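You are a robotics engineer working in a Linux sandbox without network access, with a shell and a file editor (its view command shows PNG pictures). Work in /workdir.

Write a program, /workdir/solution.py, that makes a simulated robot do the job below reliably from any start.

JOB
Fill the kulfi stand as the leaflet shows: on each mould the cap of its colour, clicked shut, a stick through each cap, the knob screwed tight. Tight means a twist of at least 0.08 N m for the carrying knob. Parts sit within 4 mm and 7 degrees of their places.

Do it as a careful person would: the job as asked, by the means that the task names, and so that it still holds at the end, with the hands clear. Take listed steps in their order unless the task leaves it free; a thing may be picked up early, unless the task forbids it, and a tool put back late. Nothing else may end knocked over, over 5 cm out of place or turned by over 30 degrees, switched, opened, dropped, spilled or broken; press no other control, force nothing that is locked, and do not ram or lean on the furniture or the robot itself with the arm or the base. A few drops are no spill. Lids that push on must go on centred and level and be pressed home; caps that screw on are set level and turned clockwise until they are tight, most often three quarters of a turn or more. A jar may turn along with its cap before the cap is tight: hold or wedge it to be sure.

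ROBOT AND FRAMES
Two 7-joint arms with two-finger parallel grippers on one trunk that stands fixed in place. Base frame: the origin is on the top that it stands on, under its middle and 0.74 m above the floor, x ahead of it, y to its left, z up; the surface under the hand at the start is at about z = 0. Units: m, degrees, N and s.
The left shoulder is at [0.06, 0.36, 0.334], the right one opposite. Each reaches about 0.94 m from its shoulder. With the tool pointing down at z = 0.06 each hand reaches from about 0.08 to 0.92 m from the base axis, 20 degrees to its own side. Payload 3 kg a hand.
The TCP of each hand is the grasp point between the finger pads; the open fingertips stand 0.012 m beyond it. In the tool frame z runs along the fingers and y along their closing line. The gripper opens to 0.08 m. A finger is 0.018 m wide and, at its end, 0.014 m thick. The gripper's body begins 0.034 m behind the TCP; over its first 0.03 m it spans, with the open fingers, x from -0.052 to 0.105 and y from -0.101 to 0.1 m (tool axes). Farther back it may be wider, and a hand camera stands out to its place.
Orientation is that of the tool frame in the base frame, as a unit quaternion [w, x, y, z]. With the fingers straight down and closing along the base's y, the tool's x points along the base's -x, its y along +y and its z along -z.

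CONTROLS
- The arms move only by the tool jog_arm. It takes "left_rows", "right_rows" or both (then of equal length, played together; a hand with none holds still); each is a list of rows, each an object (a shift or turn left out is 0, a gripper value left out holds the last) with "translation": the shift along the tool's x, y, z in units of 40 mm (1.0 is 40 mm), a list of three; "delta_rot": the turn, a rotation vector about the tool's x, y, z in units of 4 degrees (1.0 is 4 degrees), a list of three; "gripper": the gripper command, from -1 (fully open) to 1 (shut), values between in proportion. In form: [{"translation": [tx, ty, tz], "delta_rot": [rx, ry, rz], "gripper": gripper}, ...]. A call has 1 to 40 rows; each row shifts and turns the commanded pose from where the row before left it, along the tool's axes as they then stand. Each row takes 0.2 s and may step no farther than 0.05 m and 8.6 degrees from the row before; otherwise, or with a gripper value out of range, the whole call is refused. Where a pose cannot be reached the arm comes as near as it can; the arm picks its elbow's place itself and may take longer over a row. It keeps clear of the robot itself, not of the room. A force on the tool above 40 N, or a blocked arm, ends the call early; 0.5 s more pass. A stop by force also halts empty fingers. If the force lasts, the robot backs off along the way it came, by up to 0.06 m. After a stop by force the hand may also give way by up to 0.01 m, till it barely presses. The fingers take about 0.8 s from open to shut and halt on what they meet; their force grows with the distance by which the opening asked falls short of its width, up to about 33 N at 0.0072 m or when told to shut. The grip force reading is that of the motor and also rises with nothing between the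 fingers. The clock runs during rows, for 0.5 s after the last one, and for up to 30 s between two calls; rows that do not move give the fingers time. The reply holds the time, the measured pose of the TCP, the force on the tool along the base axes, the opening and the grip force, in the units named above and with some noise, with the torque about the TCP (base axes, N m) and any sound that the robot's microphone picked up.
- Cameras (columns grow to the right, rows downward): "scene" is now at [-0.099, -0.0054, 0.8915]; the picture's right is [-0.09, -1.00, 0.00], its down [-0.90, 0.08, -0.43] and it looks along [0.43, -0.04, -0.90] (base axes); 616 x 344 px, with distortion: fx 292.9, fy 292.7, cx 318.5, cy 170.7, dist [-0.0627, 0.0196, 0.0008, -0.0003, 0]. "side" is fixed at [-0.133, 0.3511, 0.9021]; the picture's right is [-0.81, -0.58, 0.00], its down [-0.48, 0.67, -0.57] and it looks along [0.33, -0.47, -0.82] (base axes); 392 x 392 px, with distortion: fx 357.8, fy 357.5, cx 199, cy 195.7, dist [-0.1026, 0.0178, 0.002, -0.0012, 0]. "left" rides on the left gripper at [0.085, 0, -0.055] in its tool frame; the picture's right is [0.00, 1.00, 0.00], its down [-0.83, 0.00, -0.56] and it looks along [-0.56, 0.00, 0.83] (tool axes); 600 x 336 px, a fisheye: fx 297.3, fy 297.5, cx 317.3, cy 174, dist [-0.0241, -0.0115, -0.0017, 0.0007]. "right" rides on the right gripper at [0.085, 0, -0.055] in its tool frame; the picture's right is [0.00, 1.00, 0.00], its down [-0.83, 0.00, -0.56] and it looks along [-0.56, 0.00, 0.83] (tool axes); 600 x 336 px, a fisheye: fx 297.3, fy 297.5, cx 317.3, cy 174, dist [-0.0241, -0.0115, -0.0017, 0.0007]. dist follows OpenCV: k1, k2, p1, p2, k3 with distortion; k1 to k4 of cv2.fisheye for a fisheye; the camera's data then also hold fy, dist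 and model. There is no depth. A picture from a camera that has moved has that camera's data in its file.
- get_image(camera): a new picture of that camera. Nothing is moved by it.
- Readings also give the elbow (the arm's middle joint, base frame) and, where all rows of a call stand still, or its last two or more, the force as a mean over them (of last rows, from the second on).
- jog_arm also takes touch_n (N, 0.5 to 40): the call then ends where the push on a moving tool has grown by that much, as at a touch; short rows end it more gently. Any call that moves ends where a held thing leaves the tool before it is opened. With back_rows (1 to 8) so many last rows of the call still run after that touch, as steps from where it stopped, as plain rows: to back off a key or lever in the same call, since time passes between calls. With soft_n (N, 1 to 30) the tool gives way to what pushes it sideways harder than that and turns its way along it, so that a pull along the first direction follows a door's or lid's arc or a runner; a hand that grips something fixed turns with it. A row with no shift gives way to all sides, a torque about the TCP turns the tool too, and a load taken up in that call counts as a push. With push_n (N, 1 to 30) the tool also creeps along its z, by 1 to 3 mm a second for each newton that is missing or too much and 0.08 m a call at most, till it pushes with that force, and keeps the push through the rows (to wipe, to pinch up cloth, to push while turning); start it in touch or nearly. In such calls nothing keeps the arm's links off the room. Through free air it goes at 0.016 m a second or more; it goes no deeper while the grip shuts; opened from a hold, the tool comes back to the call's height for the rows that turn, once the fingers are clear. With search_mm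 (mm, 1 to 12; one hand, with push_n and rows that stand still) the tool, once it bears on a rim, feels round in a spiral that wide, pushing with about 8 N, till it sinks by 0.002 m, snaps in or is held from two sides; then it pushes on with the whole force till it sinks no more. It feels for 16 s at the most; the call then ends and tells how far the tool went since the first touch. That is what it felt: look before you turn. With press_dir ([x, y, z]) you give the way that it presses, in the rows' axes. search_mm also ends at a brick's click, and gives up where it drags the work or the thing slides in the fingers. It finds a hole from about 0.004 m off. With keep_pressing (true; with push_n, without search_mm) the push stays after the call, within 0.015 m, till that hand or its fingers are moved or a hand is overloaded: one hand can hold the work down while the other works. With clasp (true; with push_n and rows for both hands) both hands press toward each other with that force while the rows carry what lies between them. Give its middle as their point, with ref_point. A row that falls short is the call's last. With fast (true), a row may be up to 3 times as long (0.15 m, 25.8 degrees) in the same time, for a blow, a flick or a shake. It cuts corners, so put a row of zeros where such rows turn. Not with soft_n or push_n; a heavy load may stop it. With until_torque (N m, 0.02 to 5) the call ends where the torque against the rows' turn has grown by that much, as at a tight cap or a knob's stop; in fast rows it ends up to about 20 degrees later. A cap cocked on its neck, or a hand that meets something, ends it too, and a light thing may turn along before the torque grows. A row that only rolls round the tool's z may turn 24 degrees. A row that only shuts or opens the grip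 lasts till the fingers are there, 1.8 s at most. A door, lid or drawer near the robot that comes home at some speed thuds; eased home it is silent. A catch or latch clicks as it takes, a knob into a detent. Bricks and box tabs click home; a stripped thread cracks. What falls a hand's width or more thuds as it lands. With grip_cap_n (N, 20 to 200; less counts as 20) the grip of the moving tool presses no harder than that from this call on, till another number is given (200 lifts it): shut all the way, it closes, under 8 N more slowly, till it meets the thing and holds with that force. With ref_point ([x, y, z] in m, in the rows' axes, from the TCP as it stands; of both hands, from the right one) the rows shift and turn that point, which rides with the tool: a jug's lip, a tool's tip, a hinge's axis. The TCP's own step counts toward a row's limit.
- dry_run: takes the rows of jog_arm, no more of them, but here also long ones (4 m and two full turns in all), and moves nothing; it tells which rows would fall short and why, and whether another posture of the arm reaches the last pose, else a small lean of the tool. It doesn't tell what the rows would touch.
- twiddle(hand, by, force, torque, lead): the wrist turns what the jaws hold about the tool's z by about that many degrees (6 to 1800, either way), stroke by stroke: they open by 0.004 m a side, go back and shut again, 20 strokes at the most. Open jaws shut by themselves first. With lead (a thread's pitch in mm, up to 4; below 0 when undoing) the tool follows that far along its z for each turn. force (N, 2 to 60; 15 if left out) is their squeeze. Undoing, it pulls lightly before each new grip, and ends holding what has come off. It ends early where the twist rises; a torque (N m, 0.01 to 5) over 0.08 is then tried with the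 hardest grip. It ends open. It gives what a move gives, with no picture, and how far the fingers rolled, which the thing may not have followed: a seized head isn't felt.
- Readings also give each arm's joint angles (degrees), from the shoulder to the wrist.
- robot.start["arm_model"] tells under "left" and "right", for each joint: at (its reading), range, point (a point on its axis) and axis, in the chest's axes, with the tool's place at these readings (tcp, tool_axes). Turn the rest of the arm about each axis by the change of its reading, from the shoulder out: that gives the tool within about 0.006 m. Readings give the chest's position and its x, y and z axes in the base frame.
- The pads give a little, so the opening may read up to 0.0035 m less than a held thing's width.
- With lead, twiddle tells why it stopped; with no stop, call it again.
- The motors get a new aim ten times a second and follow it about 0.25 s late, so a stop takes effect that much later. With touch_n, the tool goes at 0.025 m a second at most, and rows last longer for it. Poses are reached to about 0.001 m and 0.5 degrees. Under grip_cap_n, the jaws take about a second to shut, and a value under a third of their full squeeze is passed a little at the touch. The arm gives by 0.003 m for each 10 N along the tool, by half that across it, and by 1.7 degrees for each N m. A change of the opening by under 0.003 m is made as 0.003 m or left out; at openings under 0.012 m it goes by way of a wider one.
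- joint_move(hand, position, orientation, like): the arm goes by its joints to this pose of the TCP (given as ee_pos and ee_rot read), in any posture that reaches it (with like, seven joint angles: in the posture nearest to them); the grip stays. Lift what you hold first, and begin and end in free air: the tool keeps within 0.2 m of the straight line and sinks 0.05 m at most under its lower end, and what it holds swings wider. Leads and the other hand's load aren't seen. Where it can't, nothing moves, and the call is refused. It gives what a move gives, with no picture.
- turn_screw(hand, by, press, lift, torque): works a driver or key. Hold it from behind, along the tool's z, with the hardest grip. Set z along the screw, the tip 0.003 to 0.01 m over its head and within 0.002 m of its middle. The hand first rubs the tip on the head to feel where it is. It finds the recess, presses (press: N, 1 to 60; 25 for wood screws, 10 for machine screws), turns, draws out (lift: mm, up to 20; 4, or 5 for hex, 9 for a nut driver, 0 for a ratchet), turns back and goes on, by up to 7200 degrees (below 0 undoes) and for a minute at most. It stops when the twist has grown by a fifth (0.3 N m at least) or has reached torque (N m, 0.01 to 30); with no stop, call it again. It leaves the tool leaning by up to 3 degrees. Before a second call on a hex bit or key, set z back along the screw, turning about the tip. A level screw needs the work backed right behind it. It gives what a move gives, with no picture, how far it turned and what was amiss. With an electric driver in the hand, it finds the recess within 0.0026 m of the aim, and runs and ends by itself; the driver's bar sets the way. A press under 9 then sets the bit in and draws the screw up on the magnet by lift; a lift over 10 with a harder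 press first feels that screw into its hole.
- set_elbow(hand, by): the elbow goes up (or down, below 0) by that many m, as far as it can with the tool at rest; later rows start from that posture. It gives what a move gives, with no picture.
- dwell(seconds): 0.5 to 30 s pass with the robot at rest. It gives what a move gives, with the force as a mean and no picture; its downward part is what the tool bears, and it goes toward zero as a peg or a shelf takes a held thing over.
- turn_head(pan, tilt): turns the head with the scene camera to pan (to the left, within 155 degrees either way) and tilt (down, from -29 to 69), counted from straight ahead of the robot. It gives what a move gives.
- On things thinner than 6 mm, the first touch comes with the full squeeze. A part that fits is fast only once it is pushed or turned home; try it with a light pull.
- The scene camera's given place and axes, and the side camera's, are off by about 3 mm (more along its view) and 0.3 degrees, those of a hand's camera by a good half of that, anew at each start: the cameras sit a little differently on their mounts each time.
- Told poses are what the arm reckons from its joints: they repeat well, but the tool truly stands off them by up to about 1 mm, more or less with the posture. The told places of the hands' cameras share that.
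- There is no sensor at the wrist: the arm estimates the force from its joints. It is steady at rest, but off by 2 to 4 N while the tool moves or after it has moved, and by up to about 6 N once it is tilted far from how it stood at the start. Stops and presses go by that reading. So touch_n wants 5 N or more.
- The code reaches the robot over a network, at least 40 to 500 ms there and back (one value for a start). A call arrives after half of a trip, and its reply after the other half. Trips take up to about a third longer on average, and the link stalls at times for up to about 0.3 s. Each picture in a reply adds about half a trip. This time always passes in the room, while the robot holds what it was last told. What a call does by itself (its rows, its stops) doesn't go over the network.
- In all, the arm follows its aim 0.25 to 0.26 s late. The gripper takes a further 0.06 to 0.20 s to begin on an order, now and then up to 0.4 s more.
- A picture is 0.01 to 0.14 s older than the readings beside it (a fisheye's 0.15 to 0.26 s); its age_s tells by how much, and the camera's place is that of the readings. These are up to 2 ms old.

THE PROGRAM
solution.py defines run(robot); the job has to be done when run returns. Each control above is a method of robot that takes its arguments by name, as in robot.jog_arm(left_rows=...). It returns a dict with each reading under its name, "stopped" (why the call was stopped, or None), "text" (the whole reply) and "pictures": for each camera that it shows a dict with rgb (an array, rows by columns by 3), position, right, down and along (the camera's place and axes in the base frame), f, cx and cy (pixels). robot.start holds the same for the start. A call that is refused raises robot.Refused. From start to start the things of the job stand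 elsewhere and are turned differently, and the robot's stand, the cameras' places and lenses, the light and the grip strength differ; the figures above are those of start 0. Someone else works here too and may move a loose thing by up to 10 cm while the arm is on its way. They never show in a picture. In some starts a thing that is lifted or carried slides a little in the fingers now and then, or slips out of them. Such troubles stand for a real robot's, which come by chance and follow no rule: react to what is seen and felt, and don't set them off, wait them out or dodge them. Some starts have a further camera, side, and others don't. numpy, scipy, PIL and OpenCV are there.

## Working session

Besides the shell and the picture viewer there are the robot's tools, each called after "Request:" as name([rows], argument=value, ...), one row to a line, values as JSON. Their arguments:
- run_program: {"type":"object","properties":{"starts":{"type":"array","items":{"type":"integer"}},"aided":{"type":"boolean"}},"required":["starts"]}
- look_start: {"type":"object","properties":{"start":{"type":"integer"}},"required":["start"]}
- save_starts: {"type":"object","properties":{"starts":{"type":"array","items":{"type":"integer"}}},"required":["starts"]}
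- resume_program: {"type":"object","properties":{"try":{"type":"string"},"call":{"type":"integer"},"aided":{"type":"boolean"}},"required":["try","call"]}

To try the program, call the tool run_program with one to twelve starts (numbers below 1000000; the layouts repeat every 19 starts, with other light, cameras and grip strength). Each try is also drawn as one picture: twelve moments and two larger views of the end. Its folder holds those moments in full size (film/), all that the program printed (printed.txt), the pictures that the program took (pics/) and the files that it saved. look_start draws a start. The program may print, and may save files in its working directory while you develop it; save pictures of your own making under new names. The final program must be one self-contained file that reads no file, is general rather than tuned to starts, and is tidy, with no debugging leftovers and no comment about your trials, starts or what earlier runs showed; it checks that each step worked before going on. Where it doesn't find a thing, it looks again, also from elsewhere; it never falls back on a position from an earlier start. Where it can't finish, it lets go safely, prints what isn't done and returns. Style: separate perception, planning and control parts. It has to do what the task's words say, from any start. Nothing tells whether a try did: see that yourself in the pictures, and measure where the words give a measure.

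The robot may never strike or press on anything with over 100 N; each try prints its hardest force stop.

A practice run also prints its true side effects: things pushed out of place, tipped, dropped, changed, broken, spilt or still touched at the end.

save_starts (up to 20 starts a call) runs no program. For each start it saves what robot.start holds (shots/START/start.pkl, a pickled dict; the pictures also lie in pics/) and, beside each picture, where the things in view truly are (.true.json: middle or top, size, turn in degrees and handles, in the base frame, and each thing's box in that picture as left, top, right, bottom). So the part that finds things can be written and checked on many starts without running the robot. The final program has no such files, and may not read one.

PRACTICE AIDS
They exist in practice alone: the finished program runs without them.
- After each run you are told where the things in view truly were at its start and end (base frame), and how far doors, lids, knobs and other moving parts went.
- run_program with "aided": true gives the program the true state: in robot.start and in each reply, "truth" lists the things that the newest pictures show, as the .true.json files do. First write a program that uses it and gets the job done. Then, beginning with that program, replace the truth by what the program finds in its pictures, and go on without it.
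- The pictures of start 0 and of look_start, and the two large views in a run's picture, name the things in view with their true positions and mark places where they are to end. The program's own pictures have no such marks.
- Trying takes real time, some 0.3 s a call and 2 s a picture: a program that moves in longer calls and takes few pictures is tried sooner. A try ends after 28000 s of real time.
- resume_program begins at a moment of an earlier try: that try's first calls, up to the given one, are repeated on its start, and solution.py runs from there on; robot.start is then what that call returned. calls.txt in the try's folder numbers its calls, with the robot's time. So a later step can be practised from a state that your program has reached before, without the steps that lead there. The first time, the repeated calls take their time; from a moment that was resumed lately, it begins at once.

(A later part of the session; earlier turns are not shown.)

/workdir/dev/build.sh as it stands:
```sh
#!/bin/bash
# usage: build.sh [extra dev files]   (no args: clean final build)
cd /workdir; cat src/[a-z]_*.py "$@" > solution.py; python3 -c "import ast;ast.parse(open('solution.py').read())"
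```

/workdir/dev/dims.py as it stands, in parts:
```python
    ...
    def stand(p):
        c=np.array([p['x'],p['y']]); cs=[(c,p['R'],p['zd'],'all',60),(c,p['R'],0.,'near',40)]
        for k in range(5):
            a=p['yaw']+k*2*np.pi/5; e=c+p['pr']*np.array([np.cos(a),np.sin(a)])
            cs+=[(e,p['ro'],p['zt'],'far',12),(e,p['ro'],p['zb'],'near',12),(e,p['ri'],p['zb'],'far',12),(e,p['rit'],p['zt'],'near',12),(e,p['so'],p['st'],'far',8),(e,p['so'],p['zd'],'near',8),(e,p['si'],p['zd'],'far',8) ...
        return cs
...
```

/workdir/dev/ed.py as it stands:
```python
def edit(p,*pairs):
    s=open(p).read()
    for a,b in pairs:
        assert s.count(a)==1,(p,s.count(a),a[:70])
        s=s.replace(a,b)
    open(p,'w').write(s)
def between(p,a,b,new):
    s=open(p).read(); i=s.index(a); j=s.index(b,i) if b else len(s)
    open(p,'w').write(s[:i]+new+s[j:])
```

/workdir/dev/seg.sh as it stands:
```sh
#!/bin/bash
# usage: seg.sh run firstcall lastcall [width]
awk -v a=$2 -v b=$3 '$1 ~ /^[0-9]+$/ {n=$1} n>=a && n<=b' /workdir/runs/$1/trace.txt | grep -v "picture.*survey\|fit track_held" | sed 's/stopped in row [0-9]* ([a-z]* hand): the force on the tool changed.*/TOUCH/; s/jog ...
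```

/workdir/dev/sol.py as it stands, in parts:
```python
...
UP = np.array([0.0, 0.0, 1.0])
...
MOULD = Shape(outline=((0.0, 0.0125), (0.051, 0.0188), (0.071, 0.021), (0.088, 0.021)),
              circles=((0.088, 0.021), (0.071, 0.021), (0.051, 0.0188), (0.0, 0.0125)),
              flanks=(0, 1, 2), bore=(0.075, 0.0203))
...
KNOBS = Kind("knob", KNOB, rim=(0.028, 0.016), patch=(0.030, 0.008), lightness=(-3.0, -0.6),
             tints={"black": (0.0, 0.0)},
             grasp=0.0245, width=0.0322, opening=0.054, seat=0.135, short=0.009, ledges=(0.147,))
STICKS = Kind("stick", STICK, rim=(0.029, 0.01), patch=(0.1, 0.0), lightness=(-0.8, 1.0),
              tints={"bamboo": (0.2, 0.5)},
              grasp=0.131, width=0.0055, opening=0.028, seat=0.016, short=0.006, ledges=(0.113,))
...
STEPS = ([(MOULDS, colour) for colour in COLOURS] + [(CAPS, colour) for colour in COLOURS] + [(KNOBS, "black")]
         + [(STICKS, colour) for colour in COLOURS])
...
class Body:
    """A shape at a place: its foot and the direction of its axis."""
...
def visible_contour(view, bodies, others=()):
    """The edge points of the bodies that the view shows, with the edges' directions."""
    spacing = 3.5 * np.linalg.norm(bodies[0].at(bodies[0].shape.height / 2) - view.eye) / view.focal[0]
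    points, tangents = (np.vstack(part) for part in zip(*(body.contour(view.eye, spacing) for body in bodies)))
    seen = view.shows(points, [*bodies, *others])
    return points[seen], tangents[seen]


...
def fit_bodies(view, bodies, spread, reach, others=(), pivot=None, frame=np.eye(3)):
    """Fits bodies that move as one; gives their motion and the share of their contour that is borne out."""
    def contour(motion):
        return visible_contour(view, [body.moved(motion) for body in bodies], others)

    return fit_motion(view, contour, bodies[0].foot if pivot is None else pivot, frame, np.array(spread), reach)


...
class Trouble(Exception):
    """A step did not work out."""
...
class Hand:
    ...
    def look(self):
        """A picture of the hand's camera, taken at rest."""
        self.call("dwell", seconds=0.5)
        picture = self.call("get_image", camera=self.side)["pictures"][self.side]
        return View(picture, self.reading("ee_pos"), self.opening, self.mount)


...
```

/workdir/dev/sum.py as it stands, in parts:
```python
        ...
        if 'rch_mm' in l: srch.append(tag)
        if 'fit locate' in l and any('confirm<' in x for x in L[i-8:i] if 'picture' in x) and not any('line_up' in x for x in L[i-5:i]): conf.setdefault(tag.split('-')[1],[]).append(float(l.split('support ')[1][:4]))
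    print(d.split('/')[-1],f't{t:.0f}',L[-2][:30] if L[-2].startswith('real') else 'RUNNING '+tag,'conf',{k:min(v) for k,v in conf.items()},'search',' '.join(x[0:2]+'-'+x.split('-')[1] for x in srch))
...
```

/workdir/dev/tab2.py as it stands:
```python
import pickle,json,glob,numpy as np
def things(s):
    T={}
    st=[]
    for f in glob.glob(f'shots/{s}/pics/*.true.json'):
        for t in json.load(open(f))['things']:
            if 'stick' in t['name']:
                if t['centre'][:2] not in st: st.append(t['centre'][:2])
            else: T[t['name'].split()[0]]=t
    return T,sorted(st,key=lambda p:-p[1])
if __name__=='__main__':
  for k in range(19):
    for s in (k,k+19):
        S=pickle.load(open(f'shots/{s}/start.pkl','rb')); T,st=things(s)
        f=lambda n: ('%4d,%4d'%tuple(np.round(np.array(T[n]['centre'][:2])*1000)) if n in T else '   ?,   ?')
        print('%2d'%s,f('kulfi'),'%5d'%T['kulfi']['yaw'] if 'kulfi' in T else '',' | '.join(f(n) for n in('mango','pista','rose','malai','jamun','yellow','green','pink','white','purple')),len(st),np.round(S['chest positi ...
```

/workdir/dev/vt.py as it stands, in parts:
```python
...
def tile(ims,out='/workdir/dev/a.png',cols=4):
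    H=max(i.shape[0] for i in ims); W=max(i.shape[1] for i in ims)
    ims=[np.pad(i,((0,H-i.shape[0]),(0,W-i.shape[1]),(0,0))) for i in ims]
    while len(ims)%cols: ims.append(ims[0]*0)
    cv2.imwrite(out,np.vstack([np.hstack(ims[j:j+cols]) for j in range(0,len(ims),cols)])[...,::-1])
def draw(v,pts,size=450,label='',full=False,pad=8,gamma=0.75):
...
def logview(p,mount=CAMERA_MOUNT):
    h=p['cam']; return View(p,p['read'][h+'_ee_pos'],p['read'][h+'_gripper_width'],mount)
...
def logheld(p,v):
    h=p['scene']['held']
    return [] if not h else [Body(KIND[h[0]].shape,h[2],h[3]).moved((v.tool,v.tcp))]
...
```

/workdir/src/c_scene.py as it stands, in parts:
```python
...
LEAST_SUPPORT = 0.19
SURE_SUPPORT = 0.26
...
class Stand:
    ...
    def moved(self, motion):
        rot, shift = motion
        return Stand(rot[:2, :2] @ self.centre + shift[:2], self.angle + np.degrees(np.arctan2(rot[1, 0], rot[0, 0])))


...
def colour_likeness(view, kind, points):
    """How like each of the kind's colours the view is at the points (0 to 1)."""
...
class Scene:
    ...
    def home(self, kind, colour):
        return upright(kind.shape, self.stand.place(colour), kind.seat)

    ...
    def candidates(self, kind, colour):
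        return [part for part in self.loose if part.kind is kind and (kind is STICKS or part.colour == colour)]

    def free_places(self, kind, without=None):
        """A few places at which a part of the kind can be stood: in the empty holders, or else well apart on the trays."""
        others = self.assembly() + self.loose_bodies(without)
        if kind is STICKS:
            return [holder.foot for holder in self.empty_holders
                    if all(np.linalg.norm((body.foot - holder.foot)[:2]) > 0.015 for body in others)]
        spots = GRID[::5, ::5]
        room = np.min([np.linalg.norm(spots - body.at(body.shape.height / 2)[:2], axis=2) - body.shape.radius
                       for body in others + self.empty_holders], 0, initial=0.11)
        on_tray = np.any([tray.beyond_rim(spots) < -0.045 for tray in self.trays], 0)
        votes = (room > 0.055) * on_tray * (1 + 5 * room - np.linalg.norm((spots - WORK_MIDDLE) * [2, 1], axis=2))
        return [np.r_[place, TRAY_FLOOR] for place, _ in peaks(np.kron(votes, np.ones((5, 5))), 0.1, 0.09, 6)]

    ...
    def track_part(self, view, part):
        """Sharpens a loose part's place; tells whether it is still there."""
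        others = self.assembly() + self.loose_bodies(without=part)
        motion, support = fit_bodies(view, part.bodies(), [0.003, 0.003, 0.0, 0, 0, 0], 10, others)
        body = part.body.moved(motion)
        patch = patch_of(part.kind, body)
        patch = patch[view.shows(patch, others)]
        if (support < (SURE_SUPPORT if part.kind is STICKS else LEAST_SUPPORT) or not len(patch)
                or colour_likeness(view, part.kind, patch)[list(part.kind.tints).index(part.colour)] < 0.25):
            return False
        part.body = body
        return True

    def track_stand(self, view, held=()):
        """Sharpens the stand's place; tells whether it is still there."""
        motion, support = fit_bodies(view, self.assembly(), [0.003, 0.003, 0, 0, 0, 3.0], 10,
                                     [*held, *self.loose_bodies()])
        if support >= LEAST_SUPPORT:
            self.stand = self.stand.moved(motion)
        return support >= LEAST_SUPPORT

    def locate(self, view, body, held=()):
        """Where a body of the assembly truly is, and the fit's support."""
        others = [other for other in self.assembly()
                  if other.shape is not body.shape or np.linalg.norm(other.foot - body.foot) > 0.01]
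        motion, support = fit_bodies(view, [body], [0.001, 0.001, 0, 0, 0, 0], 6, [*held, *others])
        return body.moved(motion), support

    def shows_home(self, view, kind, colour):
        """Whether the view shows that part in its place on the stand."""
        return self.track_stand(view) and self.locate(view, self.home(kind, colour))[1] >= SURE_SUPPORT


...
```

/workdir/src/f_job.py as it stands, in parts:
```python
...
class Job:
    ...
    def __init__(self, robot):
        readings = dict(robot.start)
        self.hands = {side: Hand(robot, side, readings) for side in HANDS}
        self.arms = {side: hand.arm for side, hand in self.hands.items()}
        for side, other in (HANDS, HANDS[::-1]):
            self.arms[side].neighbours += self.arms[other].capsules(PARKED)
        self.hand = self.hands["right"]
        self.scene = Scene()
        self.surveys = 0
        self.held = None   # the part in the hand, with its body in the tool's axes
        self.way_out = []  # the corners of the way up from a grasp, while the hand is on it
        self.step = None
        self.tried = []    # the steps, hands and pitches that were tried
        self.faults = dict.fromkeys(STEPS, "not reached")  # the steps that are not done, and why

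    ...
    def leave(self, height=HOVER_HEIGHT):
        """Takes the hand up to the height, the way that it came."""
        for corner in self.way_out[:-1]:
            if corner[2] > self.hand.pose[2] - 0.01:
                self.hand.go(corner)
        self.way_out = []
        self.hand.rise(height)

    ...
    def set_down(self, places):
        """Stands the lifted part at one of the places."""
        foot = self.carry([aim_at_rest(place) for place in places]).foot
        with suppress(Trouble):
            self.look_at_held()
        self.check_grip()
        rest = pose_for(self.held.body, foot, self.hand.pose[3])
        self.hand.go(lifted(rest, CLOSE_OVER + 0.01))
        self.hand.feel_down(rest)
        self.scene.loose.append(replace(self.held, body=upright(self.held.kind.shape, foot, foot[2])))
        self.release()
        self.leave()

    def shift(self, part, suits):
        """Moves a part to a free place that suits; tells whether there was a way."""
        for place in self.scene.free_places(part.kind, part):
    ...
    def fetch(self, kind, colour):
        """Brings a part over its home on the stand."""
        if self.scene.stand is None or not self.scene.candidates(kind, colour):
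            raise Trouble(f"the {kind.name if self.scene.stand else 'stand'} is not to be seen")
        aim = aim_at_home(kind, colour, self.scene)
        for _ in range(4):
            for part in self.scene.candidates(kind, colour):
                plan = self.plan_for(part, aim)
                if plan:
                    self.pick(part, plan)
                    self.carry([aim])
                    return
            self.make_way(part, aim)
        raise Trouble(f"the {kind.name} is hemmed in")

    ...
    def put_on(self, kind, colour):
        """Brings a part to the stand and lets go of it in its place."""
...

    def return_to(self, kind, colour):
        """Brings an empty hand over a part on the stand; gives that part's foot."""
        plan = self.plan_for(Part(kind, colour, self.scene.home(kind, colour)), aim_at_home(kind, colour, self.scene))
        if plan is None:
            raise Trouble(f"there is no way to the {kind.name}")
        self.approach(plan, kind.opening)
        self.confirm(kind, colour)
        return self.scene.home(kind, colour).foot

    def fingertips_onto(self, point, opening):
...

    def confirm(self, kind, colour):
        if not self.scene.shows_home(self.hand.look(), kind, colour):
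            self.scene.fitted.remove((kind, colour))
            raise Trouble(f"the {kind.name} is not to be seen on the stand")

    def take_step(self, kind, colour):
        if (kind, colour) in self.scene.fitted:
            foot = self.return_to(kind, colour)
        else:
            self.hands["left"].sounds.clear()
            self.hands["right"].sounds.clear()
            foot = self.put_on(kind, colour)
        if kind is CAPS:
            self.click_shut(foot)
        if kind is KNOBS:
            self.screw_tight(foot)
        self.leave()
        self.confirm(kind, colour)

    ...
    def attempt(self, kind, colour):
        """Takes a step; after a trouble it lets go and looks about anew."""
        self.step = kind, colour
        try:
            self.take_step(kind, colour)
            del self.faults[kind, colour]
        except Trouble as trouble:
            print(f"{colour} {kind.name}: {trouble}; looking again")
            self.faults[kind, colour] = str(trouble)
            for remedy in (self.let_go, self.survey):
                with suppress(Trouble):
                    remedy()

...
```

```bash
cd /workdir && export OMP_NUM_THREADS=1 OPENBLAS_NUM_THREADS=1 && python3 - <<'EOF'
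import sys; sys.path.insert(0,'dev')
from ed import *
edit('src/c_scene.py',
('''    def free_places(self, kind, without=None):''','''    def lacks(self, kind, colour):
        """Whether fewer such parts are known to be loose than are still to be fitted."""
        wanted = [step for step in STEPS if step not in self.fitted and step[0] is kind
                  and (kind is STICKS or step[1] == colour)]
        return len(self.candidates(kind, colour)) < len(wanted)

    def free_places(self, kind, without=None):'''),
('''        if (support < (SURE_SUPPORT if part.kind is STICKS else LEAST_SUPPORT) or not len(patch)
                or colour_likeness(view, part.kind, patch)[list(part.kind.tints).index(part.colour)] < 0.25):
            return False
''','''        if support < (SURE_SUPPORT if part.kind is STICKS else LEAST_SUPPORT) or not len(patch):
            return False
        likeness = colour_likeness(view, part.kind, patch)[list(part.kind.tints).index(part.colour)]
        if likeness < 0.25 and not (part.kind is KNOBS and support > 0.35):  # the knob's gloss can hide its black
            return False
'''),
('''    def shows_home(self, view, kind, colour):
        """Whether the view shows that part in its place on the stand."""
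        return self.track_stand(view) and self.locate(view, self.home(kind, colour))[1] >= SURE_SUPPORT
''','''    def check_home(self, view, kind, colour, short=0.0):
        """Notes and tells whether the view shows that part in its home, or at most that far short of it."""
        self.fitted = [step for step in self.fitted if step != (kind, colour)]
        found = self.track_stand(view) and any(
            self.locate(view, self.home(kind, colour).moved((np.eye(3), lift * UP)))[1] >= SURE_SUPPORT
            for lift in np.arange(0.0, short + 0.001, 0.002))
        self.fitted += [(kind, colour)] * found
        return found
'''))
edit('src/f_job.py',
('''    def return_to(self, kind, colour):
        """Brings an empty hand over a part on the stand; gives that part's foot."""
''','''    def finds_at_home(self, kind, colour):
        """Brings an empty hand over a part's home; tells whether the part is in it."""
'''),
('''        self.confirm(kind, colour)
        return self.scene.home(kind, colour).foot
''','''        return self.scene.check_home(self.hand.look(), kind, colour, kind.short)
'''),
('''    def confirm(self, kind, colour):
        if not self.scene.shows_home(self.hand.look(), kind, colour):
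            self.scene.fitted.remove((kind, colour))
            raise Trouble(f"the {kind.name} is not to be seen on the stand")

    def take_step(self, kind, colour):
        if (kind, colour) in self.scene.fitted:
            foot = self.return_to(kind, colour)
        else:
            self.hands["left"].sounds.clear()
            self.hands["right"].sounds.clear()
            foot = self.put_on(kind, colour)
''','''    def take_step(self, kind, colour):
        """Puts a part on, unless it was set on before or has fallen into its home, and makes it fast."""
        if self.scene.stand is None:
            raise Trouble("the stand is not to be seen")
        if ((kind, colour) in self.scene.fitted or self.scene.lacks(kind, colour)) and self.finds_at_home(kind, colour):
            foot = self.scene.home(kind, colour).foot
        else:
            foot = self.put_on(kind, colour)
'''),
('''        self.leave()
        self.confirm(kind, colour)
''','''        self.leave()
        if not self.scene.check_home(self.hand.look(), kind, colour):
            raise Trouble(f"the {kind.name} is not to be seen on the stand")
'''),
('''        if self.scene.stand is None or not self.scene.candidates(kind, colour):
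            raise Trouble(f"the {kind.name if self.scene.stand else 'stand'} is not to be seen")
''','''        if not self.scene.candidates(kind, colour):
            raise Trouble(f"the {kind.name} is not to be seen")
'''))
EOF
grep -n "sounds" src/*
```

```text
src/e_control.py:27:        self.sounds = []
src/e_control.py:36:            self.sounds.append(str(reply["heard"]))
src/f_job.py:276:            if any("snap" in sound for sound in self.hand.sounds):
```

```bash
cd /workdir && export OMP_NUM_THREADS=1 OPENBLAS_NUM_THREADS=1 && python3 - <<'EOF'
import sys; sys.path.insert(0,'dev')
from ed import *
edit('src/f_job.py',
('''        self.faults = dict''','''        self.sounds = {step: [] for step in STEPS}  # what was heard during each step
        self.faults = dict'''),
('''        self.step = kind, colour
        try:''','''        self.step = kind, colour
        for hand in self.hands.values():
            hand.sounds = self.sounds[kind, colour]
        try:'''))
edit('dev/sum.py',("any('confirm<' in x","any('take_step<' in x"))
EOF
(python3 dev/t3.py 0 1 2 3 4 5 6 7 8 > /tmp/a1 &  python3 dev/t3.py 9 10 11 12 13 14 15 16 17 18 > /tmp/a2; wait); cat /tmp/a1 /tmp/a2
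```

```text
0 r:0.5 r:0.9 r:0.2 r:0.0 r-14:3.4 | l:2.5 l-14:4.7 l:1.1 l:3.5 NONE | r+14:4.0 | r:1.0 r:1.3 r:0.6 r:0.5 r:0.9 32s
1 r:0.2 l:1.8 r:0.9 r:0.0 r-14:5.0s | l:1.5 l:2.7 l:1.2 l:0.7 l:2.6 | l:0.6 | l:0.2 l:0.7 l:0.2 r:1.5 r:1.1 23s
2 r:0.3 r:0.7 r:0.3 r:0.0 r:2.1 | l:1.9 l:3.8 l:1.2 l:1.9 l-26:6.7 | r+14:4.1 | r:0.4 r:0.9 r:0.5 r:0.4 r:0.9 30s
3 r:0.2 r:0.2 r:0.1 r:0.1 r:0.6 | l:1.6 l:1.9 l:1.2 l:1.4 l-14:4.4 | l-26:3.5 | l:0.2 r:1.1 r:0.3 r:0.5 r:0.6 24s
4 r:0.2 r-14:1.8 r:0.1 r:0.1 r-14:3.5 | l:1.5 l:2.0 l:1.2 l:0.7 l:1.5 | l:0.4 | l:0.2 l:0.8 l:0.1 r:1.3 r:0.8 25s
5 r:0.2 l:1.6 r:0.9 r:0.2 r-14:3.5 | l:1.5 l:2.2 l:1.3 l:0.8 l:3.0 | l:0.6 | l:0.2 l:0.4 l:0.4 r:1.5 r:1.1 23s
6 r:0.2 l:1.9 r:0.9 r:0.0 r-14:3.0 | l:1.6 l:2.8 l:1.2 l:1.3 l-14:3.2 | l-14:2.1 | l:0.2 l:0.8 l:0.1 r:1.4 r:0.9 25s
7 r:0.9 l:1.8 l-14:2.9 l:0.2 r-26:4.6 | r:2.5 l:3.2 l:1.2 l:1.0 l:2.2 | l:0.6 | l:1.1 l:0.8 l:0.1 l:0.2 l:0.9 24s
8 r:0.2 r:0.5 r:0.1 r:0.0 r:3.3 | l:1.6 l:2.8 l:1.2 l:2.5 l-14:4.1 | l-26:3.4 | l:0.2 l:0.9 r:1.2 r:0.5 r:0.8 29s
9 r:0.2 r-14:1.7 r:0.1 r:0.0 r:3.2 | l:1.6 l:3.1 l:1.3 l:1.2 l:3.6 | l:0.5 | l:0.2 l:0.7 l:0.1 r:1.6 r:1.1 19s
10 r:1.6 l:3.5 r-14:2.6 r:0.6 r-14:3.0 | l:2.6 l:2.5 l:1.4 l:1.3 l:3.4 | l:0.6 | l:0.9 l:0.8 l:0.1 l:0.2 l:1.2 22s
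11 r:0.2 l:1.5 r:0.9 r:0.0 r-14:2.6 | l:1.6 l:2.4 l:1.2 l:1.0 l:2.8 | l:0.5 | l:0.2 l:0.4 l:0.3 r:1.5 r:1.1 23s
12 r:0.3 l:3.4 r:0.9 r:0.0 r-26:5.4 | l:1.7 l:2.2 l:1.3 l:0.9 l:3.4 | l:0.5 | l:0.4 l:0.7 l:0.2 l:0.2 r:2.1 24s
13 r:0.3 l-14:3.7 r:1.0 r:0.1 r-14:2.6 | l:1.5 l:1.6 l:1.2 l:0.7 l:1.1 | l:0.4 | l:0.3 l:0.7 l:0.2 l:0.2 r:1.4 19s
14 r:1.1 r:0.9 r:0.1 r:0.1 r:2.0 | l:1.7 l-14:4.4 l:1.2 l:3.9 NONE | r+14:4.9 | r:1.7 r:1.5 r:0.9 r:0.8 r:0.7 31s
15 r:0.2 r:0.2 r:0.1 r:0.0 r:2.5 | l:1.6 l:2.2 l:1.2 l:1.2 l-14:3.9 | l-26:3.3 | l:0.2 r:1.1 r:0.3 r:0.5 r:0.8 25s
16 r:0.7 l:3.1 l-14:3.2 l:1.8 r-14:4.7 | l:2.4 l:2.1 l:1.2 l:1.1 l:3.3 | l:0.7 | l:0.8 l:0.7 l:0.2 l:0.3 l:1.4 23s
17 r:0.2 l:1.8 r:0.9 r:0.0 r-14:2.6 | l:1.6 l:2.9 l:1.1 l:0.9 l-14:3.1 | l-14:2.1 | l:0.2 l:0.6 l:0.2 r:1.4 r:1.0 27s
18 r:0.2 r:0.3 r:0.1 r:0.1 r-14:4.1 | l:1.8 l-14:4.4 l:1.2 l:2.8 NONE | r+14:4.8 | r:0.6 r:0.8 r:0.6 r:0.6 r:1.0 32s
```

```bash
cd /workdir && dev/build.sh dev/harness.py
```

```text
(no output)
```

Request:
run_program(starts=[19], aided=true)

```text
start 19: the program ran to its end; ended at 1372 s after 660 calls; force stops 0; side effects: none; picture: runs/028_start19/film.png
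truly, at the start (base frame, m): kulfi stand middle [0.342, -0.079, 0.074], turned -169.0 degrees; mango mould middle [0.303, 0.115, 0.048], turned -90.0 degrees; bamboo stick middle [0.426, -0.292, 0.074], turned -83.0 degrees; pista mould middle [0.443, 0.275, 0.048], turned -90.0 degrees; bamboo stick middle [0.433, -0.341, 0.074], turned -83.0 degrees; rose mould middle [0.378, 0.185, 0.048], turned -90.0 degrees; bamboo stick middle [0.439, -0.391, 0.074], turned -83.0 degrees; malai mould middle [0.448, 0.115, 0.048], turned 121.0 degrees; bamboo stick middle [0.445, -0.441, 0.074], turned -83.0 degrees; jamun mould middle [0.164, 0.201, 0.044], turned 107.0 degrees; bamboo stick middle [0.451, -0.49, 0.074], turned -83.0 degrees; yellow mould cap middle [0.337, -0.383, 0.016], turned -83.0 degrees; green mould cap middle [0.248, -0.399, 0.016], turned -83.0 degrees; pink mould cap middle [0.332, -0.298, 0.016], turned -83.0 degrees; white mould cap middle [0.243, -0.314, 0.016], turned -83.0 degrees; purple mould cap middle [0.264, -0.483, 0.016], turned -83.0 degrees
truly, at the end (base frame, m): kulfi stand middle [0.342, -0.079, 0.074], turned -169.0 degrees; mango mould middle [0.278, -0.071, 0.056], turned -97.0 degrees; bamboo stick middle [0.279, -0.071, 0.086], turned -49.0 degrees; pista mould middle [0.315, -0.136, 0.056], turned -74.0 degrees; bamboo stick middle [0.39, -0.123, 0.086], turned -86.0 degrees; rose mould middle [0.389, -0.123, 0.056], turned -102.0 degrees; bamboo stick middle [0.4, -0.048, 0.086], turned -48.0 degrees; malai mould middle [0.399, -0.048, 0.056], turned 119.0 degrees; bamboo stick middle [0.315, -0.136, 0.086], turned -74.0 degrees; jamun mould middle [0.33, -0.015, 0.056], turned -140.0 degrees; bamboo stick middle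 [0.33, -0.015, 0.086], turned -79.0 degrees; yellow mould cap middle [0.278, -0.071, 0.102], turned -55.0 degrees; green mould cap middle [0.315, -0.136, 0.102], turned -170.0 degrees; pink mould cap middle [0.389, -0.123, 0.102], turned -71.0 degrees; white mould cap middle [0.399, -0.048, 0.102], turned -20.0 degrees; purple mould cap middle [0.33, -0.015, 0.102], turned 13.0 degrees
green mould: the mould did not go into its place; looking again
```

```bash
cd /workdir && python3 dev/sum.py 028
```

```text
028_start19 t1372 real 1423 cpu 96 conf {'mould': 0.3, 'cap': 0.39, 'knob': 0.39, 'stick': 0.37} search bl-knob wh-stick
      green-mould@93: SLID mould by [ 3.2 0.2 -4. ] turn 0.0 
      green-mould@103: the mould did not go into its place
      green-mould@106: SLID mould by [ 3.1 0.1 -2.9] turn 2.2 
      purple-mould@192: joint_move was refused: it found no way there; nothing moved
      purple-mould@192: joint_move was refused: it found no way there; nothing moved
      purple-cap@413: joint_move was refused: it found no way there; nothing moved
```

```bash
cd /workdir && dev/seg.sh 028_start19 84 108 210; dev/seg.sh 028_start19 188 196 230;  dev/seg.sh 028_start19 410 416 230
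```

```text
86 t145.9 r j1 [ 0.3143 -0.1381 0.1479] [64.8 -0.2] F[0.3 0.4 0.4] w0.0413 q[42,-14,-1,167,0,27,-24] 
 picture 18 green-mould look_at_held<look_at_held
 held mould by [ 0.1 0. -0.1] turn 0.0 foot in tool [-0.9 -0.7 80. ]
 fit track_stand n13 r10 support 0.33 foot [ 0.3422 -0.0787 0. ] moved [0.1 0.1 0. ] turn [ 0. 0. -0.1]
89 t149.1 r j1 [ 0.3142 -0.1381 0.1479] [64.8 -0.2] F[0.4 0.5 0.3] w0.0413 q[42,-14,-1,167,0,27,-24] 
90 t150.1 r j1 ouch_n=7.0 [ 0.3142 -0.1383 0.1419] [64.8 -0.2] F[ 0.7 -0.7 0.3] w0.0413 q[42,-13,-1,168,0,25,-24] 
91 t152.6 r j8 ouch_n=7.0 [ 0.3137 -0.1378 0.1266] [64.8 -0.2] F[ 0.6 -0.2 1.7] w0.0413 q[42,-9,-1,168,1,22,-24] 
92 t154.5 r j1 ouch_n=7.0 [ 0.3139 -0.1381 0.1081] [64.8 -0.3] F[-0.1 0.1 0.9] w0.0413 q[42,-5,-1,168,1,17,-24] ["TOUCH
93 t155.7 r j2 [ 0.3126 -0.1378 0.1486] [64.9 -0.1] F[-0.5 -0.3 -1. ] w0.0413 q[42,-14,-1,168,0,27,-24] 
 picture 19 green-mould look_at_held<look_at_held
 truth: pista mould [0.315, -0.136, 0.095] -> [0.314, -0.136, 0.097] tilt 0 yaw -86.0
 held SLID mould by [ 3.2 0.2 -4. ] turn 0.0 foot in tool [ 4.5 -0.3 76. ]
 fit track_stand n13 r10 support 0.35 foot [ 0.342 -0.0785 0. ] moved [-0.2 0.1 0. ] turn [0. 0. 0.1]
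96 t158.9 r j1 [ 0.3156 -0.1351 0.1443] [64.7 -2.1] F[ 0.1 -1.4 -0.1] w0.0413 q[42,-13,-1,168,1,23,-25] 
 picture 20 green-mould look_at_held<look_at_held
 truth: pista mould [0.314, -0.136, 0.097] -> [0.317, -0.132, 0.092] tilt 1 yaw -86.0
 held mould by [ 0.4 -0.1 -2.2] turn 0.0 foot in tool [ 5.9 -0.2 73.8]
 fit track_stand n13 r10 support 0.33 foot [ 0.3422 -0.0787 0. ] moved [ 0.2 -0.2 0. ] turn [0. 0. 0.2]
99 t162.0 r j1 [ 0.3156 -0.1341 0.1421] [64.8 -2.6] F[ 0.7 -1.2 -0.2] w0.0413 q[42,-13,-1,168,2,22,-25] 
100 t163.1 r j1 ouch_n=7.0 [ 0.3159 -0.1341 0.1364] [64.8 -2.6] F[ 0.3 -1.3 -0.3] w0.0413 q[43,-12,-1,168,2,21,-25] 
101 t165.5 r j8 ouch_n=7.0 [ 0.3156 -0.1342 0.122 ] [64.8 -2.7] F[ 1.1 1.2 -0.6] w0.0413 q[43,-8,-1,168,3,17,-26] 
102 t167.2 r j1 ouch_n=7.0 [ 0.3161 -0.1345 0.109 ] [64.8 -2.6] F[ 1.4 1.1 -0.1] w0.0413 q[43,-5,-1,168,3,14,-26] ["TOUCH
103 t168.4 r j2 [ 0.3153 -0.1348 0.1421] [64.8 -2.6] F[-0.1 -1.2 -0.6] w0.0413 q[42,-13,-1,168,2,22,-25] 
!! the mould did not go into its place
104 t170.2 r j5 [ 0.3144 -0.1354 0.265 ] [64.7 -2.6] F[ 1.9 0.5 -0.1] w0.0413 q[41,-34,0,163,1,49,-24] 
105 t174.6 r j16 [0.4433 0.3065 0.2676] [72. -3.1] F[ 0.4 0.8 -0.3] w0.0413 q[56,44,7,63,-4,70,-10] 
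106 t175.6 r j1 [0.4441 0.3056 0.2647] [72. -2.6] F[-0.4 0.6 -0.7] w0.0413 q[56,45,6,63,-4,70,-10] 
 picture 21 green-mould look_at_held<look_at_held
 truth: pista mould [0.317, -0.132, 0.092] -> [0.444, 0.305, 0.214] tilt 4 yaw -78.0
 held SLID mould by [ 3.1 0.1 -2.9] turn 2.2 foot in tool [13.6 -0. 70.6]
188 t324.5 l j1 [ 0.4013 -0.0481 0.0916] [-151.3 -0.2] F[-0.6 1.4 2. ] w0.0643 q[43,21,7,131,-5,28,-98] 
189 t326.3 l j5 [ 0.401 -0.0472 0.2199] [-151.2 -0.2] F[ 0.5 0.5 -0.1] w0.0643 q[40,6,10,129,-1,45,-100] 
 picture 38 white-mould take_step<take_step
 truth: malai mould [0.401, -0.047, 0.114] -> [0.399, -0.048, 0.056] tilt 0 yaw 119.0
 fit track_stand n14 r10 support 0.42 foot [ 0.3425 -0.0783 0. ] moved [0.2 0.4 0. ] turn [ 0. 0. -0.1]
 fit locate n1 r6 support 0.53 foot [ 0.3997 -0.0473 0.012 ] moved [1.1 0.2 0. ] turn [0. 0. 0.]
== purple-mould
192 t332.7 l j3 [ 0.4012 -0.0463 0.3103] [-151.3 -0.2] F[-0.5 1.3 -2. ] w0.0643 q[40,-2,10,124,1,58,-102] 
!! joint_move was refused: it found no way there; nothing moved
REFUSED joint_move joint_move was refused: it found no way there; nothing moved
!! joint_move was refused: it found no way there; nothing moved
REFUSED joint_move joint_move was refused: it found no way there; nothing moved
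193 t338.1 l joi [0.3587 0.2603 0.4769] [-116.4 -15.1] F[-0.8 1. -0.6] w0.0643 q[39,-52,-20,141,0,81,-92] 0.4 
194 t340.4 l joi [0.1983 0.4476 0.4763] [-74.5 -40.1] F[-0.4 -1. 0.1] w0.0643 q[-2,-70,-35,145,9,111,-80] 11.5 
195 t342.7 l joi [0.2093 0.7929 0.3861] [18.5 -7.8] F[-0.5 1.6 2.2] w0.0643 q[-1,-24,-70,118,1,85,-46] 0.8 
196 t346.1 r joi [ 0.5524 -0.3431 0.3554] [70.3 1.3] F[ 0.3 -0.4 0.9] w0.0645 q[-13,-7,14,122,3,71,-71] 2.9 
412 t767.2 l j3 [ 0.3979 -0.0501 0.3098] [-151.3 -0.1] F[ 0.6 1.5 -0.2] w0.0227 q[-46,10,99,123,-12,59,-92] 
413 t770.2 l joi [ 0.3131 -0.0364 0.3119] [-141.1 20.7] F[-0.2 -1.1 -0.2] w0.0227 q[-6,-11,67,126,-9,72,-79] 1.8 
!! joint_move was refused: it found no way there; nothing moved
REFUSED joint_move joint_move was refused: it found no way there; nothing moved
414 t773.2 l joi [0.3805 0.2698 0.5323] [-86. 17.7] F[-0.4 0.5 0.6] w0.0227 q[1,-46,18,131,-9,85,-69] 1.0 
415 t775.3 l joi [0.21 0.5179 0.5451] [-50.4 -31.5] F[-0.9 -0.8 2.6] w0.0227 q[-22,-66,-24,137,9,99,-84] 28.8 
416 t777.6 l joi [0.2094 0.7925 0.3855] [18.1 -8.2] F[-1.4 -1. 1.3] w0.0227 q[-1,-24,-70,118,1,85,-46] 0.9 
```

```bash
cd /workdir && dev/seg.sh 028_start19 48 86 200; dev/seg.sh 028_start19 107 113 200;  sed -n '1,400p' runs/028_start19/trace.txt | grep -n "^92 \|^102 " | cut -c150-500
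```

```text
49 t83.5 r j1 [ 0.277 -0.0713 0.1492] [-6.9 -0. ] F[-1.2 0.3 -1.7] w0.0424 q[42,-11,12,163,4,28,57] 
50 t84.6 r j1 ouch_n=7.0 [ 0.2772 -0.0705 0.1436] [-6.9 -0. ] F[-1. 1.5 -1.3] w0.0424 q[42,-9,12,163,4,26,57] 
51 t87.0 r j8 ouch_n=7.0 [ 0.2775 -0.0707 0.1289] [-6.9 -0. ] F[0. 0.2 0.3] w0.0424 q[42,-6,12,163,3,23,58] 
52 t88.6 r j1 ouch_n=7.0 [ 0.2775 -0.0712 0.1067] [-7. -0.] F[-1.1 -0.7 -0.4] w0.0424 q[41,-2,12,163,1,19,60] 
53 t91.1 r j8 ouch_n=7.0 [ 0.2777 -0.0708 0.0914] [-7. -0.1] F[ 0.5 -0.4 0.5] w0.0424 q[40,2,12,163,-2,16,62] 
54 t92.4 r j2 ouch_n=7.0 [ 0.2779 -0.0706 0.0913] [-6.9 -0. ] F[-0.2 0.1 1. ] w0.0424 q[40,2,12,163,-2,16,61] ["TOUCH
55 t93.6 r j1 [ 0.2779 -0.0706 0.0913] [-6.9 -0. ] F[-0.5 0.1 0.5] w0.0643 q[40,2,12,163,-2,16,62] 
56 t95.4 r j5 [ 0.2768 -0.0719 0.22 ] [-6.9 -0.1] F[ 1.6 1.5 -0.2] w0.0643 q[42,-23,12,161,7,42,55] 
 picture 12 yellow-mould take_step<take_step
 truth: mango mould [0.277, -0.071, 0.114] -> [0.278, -0.07, 0.056] tilt 0 yaw -97.0
 fit track_stand n12 r10 support 0.38 foot [ 0.3422 -0.0792 0. ] moved [-0.6 0. 0. ] turn [0. 0. 0.2]
 fit locate n1 r6 support 0.41 foot [ 0.2774 -0.0719 0.012 ] moved [-1.2 -0.6 0. ] turn [0. 0. 0.]
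== green-mould
59 t99.6 r j3 [ 0.2761 -0.0736 0.3103] [-7. -0.1] F[ 1.2 0.5 -0.1] w0.0643 q[43,-33,10,154,6,59,55] 
60 t100.6 r j1 [ 0.2768 -0.0713 0.3097] [-6.9 -0. ] F[ 0.5 -0.2 -0.2] w0.0643 q[43,-32,10,153,6,59,55] 
61 t103.2 r joi [0.4005 0.2056 0.3101] [59.9 0.3] F[0.5 2. 2.5] w0.0643 q[52,21,8,94,-3,66,1] 0.8 
62 t104.2 r j1 [0.4005 0.2053 0.3102] [59.7 0.1] F[0.7 1.7 2.6] w0.0643 q[52,21,8,94,-3,66,1] 
63 t105.8 r j4 [0.4421 0.274 0.2198] [59.7 0.2] F[ 0.1 -0.2 0. ] w0.0643 q[54,42,7,74,-5,65,2] 
64 t106.9 r j1 [0.442 0.2735 0.2198] [59.7 0.1] F[ 0. -0.5 -0.1] w0.0643 q[54,41,7,74,-5,65,2] 
 picture 13 green-mould sight<pick
 fit track_part n1 r10 support 0.49 foot [0.4428 0.2739 0.004 ] moved [ 0.8 -0.1 0. ] turn [0. 0. 0.]
67 t113.3 r j4 ouch_n=7.0 [0.4423 0.2744 0.123 ] [59.7 0.1] F[0.3 0.1 2. ] w0.0643 q[55,48,5,77,-5,55,1] 
 picture 14 green-mould sight<pick
 fit track_part n1 r10 support 0.36 foot [0.4424 0.2742 0.004 ] moved [-0.4 0.3 0. ] turn [0. 0. 0.]
70 t117.5 r j2 ouch_n=7.0 [0.4429 0.2747 0.0827] [59.7 0.1] F[ 0.5 -1.5 2.6] w0.0643 q[55,52,5,76,-5,52,2] 
71 t119.4 r j1 [0.4428 0.2746 0.0827] [59.7 0.1] F[ 0.2 -1.6 2.7] w0.0424 q[55,52,5,76,-5,52,2] 
72 t121.4 r j6 [0.443 0.274 0.2636] [59.7 0.1] F[ 2.1 -0.6 0.5] w0.0424 q[54,40,6,71,-4,70,1] 
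73 t125.2 r j15 [ 0.3148 -0.1376 0.2643] [64.7 -0.2] F[ 0.4 1.9 -0.6] w0.0424 q[42,-33,-1,161,-1,52,-23] 
 picture 15 green-mould look_at_held<look_at_held
 truth: pista mould [0.443, 0.275, 0.048] -> [0.315, -0.136, 0.229] tilt 0 yaw -85.0
 held mould by [-2.3 -0.1 1.6] turn 0.0 foot in tool [-2.2 -0.3 80.3]
 fit track_stand n13 r10 support 0.37 foot [ 0.3429 -0.0791 0. ] moved [0.7 0.1 0. ] turn [ 0. 0. -0.3]
76 t132.9 r j4 ouch_n=7.0 [ 0.3142 -0.1385 0.149 ] [64.7 0.4] F[ 0.6 -1.6 0.6] w0.0424 q[42,-14,-1,167,-1,28,-23] 
 picture 16 green-mould look_at_held<look_at_held
 truth: pista mould [0.315, -0.136, 0.229] -> [0.314, -0.138, 0.114] tilt 0 yaw -85.0
 held mould by [-0.1 -0.1 0. ] turn 0.0 foot in tool [-2.3 -0.4 80.3]
 fit track_stand n13 r10 support 0.34 foot [ 0.3424 -0.0788 0. ] moved [-0.5 0.4 0. ] turn [0. 0. 0.7]
79 t136.1 r j1 [ 0.3142 -0.1384 0.1492] [64.8 0.4] F[ 0.7 -1.4 0.7] w0.0424 q[42,-14,-1,167,-1,28,-23] 
80 t137.2 r j1 ouch_n=7.0 [ 0.3142 -0.1385 0.1429] [64.8 0.4] F[-0.8 -0.7 -0.5] w0.0424 q[42,-13,-1,167,-1,26,-23] 
81 t139.5 r j8 ouch_n=7.0 [ 0.3139 -0.1386 0.1284] [64.8 0.4] F[ 1.8 -0.6 1.5] w0.0424 q[42,-10,-1,167,-1,23,-23] 
82 t141.5 r j1 ouch_n=7.0 [ 0.3141 -0.1389 0.1089] [64.7 0.4] F[ 1.7 -1.8 0.2] w0.0413 q[42,-5,-1,167,-1,18,-23] ["TOUCH
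83 t142.7 r j2 [ 0.3136 -0.1391 0.1484] [64.8 0.3] F[ 0.6 0.7 -0.2] w0.0413 q[42,-14,-1,167,0,28,-24] 
 picture 17 green-mould look_at_held<look_at_held
 truth: pista mould [0.314, -0.138, 0.114] -> [0.314, -0.137, 0.095] tilt 1 yaw -85.0
 held mould by [ 0.3 0. -0.2] turn 0.0 foot in tool [-1.1 -0.6 80.1]
 fit track_stand n13 r10 support 0.33 foot [ 0.3421 -0.0788 0. ] moved [-0.3 -0. 0. ] turn [ 0. 0. -0.]
86 t145.9 r j1 [ 0.3143 -0.1381 0.1479] [64.8 -0.2] F[0.3 0.4 0.4] w0.0413 q[42,-14,-1,167,0,27,-24] 
 picture 18 green-mould look_at_held<look_at_held
 held mould by [ 0.1 0. -0.1] turn 0.0 foot in tool [-0.9 -0.7 80. ]
 fit track_stand n13 r10 support 0.33 foot [ 0.3422 -0.0787 0. ] moved [0.1 0.1 0. ] turn [ 0. 0. -0.1]
109 t183.8 r j5 ouch_n=7.0 [0.4457 0.309 0.125 ] [72. -5.9] F[-0.3 -0.8 1.1] w0.0413 q[55,52,7,72,-5,51,-10] 
110 t186.2 r j2 ouch_n=7.0 [0.4459 0.3096 0.0995] [72. -5.9] F[ 0.5 -0.1 1.8] w0.0413 q[55,54,7,72,-6,49,-10] ["TOUCH
111 t187.4 r j1 [0.4454 0.3089 0.0995] [72. -5.9] F[0.5 0. 0.9] w0.0645 q[55,54,7,72,-6,48,-10] 
112 t189.0 r j4 [0.4457 0.308 0.22 ] [72. -6.] F[0.8 1.4 1. ] w0.0645 q[54,45,8,70,-5,60,-10] 
113 t190.9 r j5 [0.3972 0.2203 0.3094] [72. -6.] F[ 1.2 -0.9 -0.1] w0.0645 q[51,20,10,97,-2,58,-11] 
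(right hand): the force on the tool changed by as much as was asked; the commanded pose now lies on the row's line,as far along as the tool got"]
 (right hand): the force on the tool changed by as much as was asked; the commanded pose now lies on the row's line,as far along as the tool got"]
```

```bash
cd /workdir && export OMP_NUM_THREADS=1 OPENBLAS_NUM_THREADS=1 && cat > dev/t44.py <<'EOF'
from vt import *
L=pickle.load(open('runs/028_start19/log.pkl','rb')); ims=[]
for i in (16,17,19,21):
    p=L[i]; v=logview(p,p['mount']); b=logheld(p,v)[0]
    t=[t for t in p['read']['truth'] if 'pista' in t['name']][0]
    tb=Body(MOULD,np.array(t['centre'])-0.044*UP,UP)
    out=[]
    for dz in np.arange(-0.008,0.0241,0.004):
        bb=b.moved((np.eye(3),dz*v.tool[:,2])); m,s=fit_bodies(v,[bb],[0.002,0.0004,0.002,0.2,1.5,0],12,pivot=v.tcp,frame=v.tool)
        out.append('%.0f:%.2f'%(((bb.moved(m).foot-b.foot)@v.tool)[2]*1000,s))
    print(i,((tb.foot-v.tcp)@v.tool*1000).round(1),((b.foot-v.tcp)@v.tool*1000).round(1),out)
    ims.append(draw(v,[visible_contour(v,[b])[0],visible_contour(v,[tb])[0]],330,str(i),pad=15))
tile(ims)
EOF
python3 dev/t44.py
```

```text
16 [-0.9  0.5 79.2] [-2.2 -0.3 80.3] ['-2:0.50', '-0:0.56', '0:0.57', '0:0.57', '10:0.35', '13:0.37', '17:0.25', '21:0.28', '24:0.32']
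17 [-2.3  0.  97.3] [-2.3 -0.4 80.3] ['-7:0.30', '-5:0.25', '-0:0.22', '2:0.21', '15:0.46', '18:0.53', '18:0.53', '18:0.54', '20:0.48']
19 [-1.6 -0.6 95.8] [-0.9 -0.7 80. ] ['-7:0.34', '-4:0.26', '-2:0.24', '2:0.21', '15:0.47', '18:0.53', '18:0.54', '18:0.54', '18:0.54']
21 [ 5.   0.4 94.9] [ 5.9 -0.2 73.8] ['-8:0.40', '-4:0.33', '-3:0.32', '-1:0.28', '7:0.26', '18:0.43', '19:0.48', '20:0.49', '23:0.48']
```

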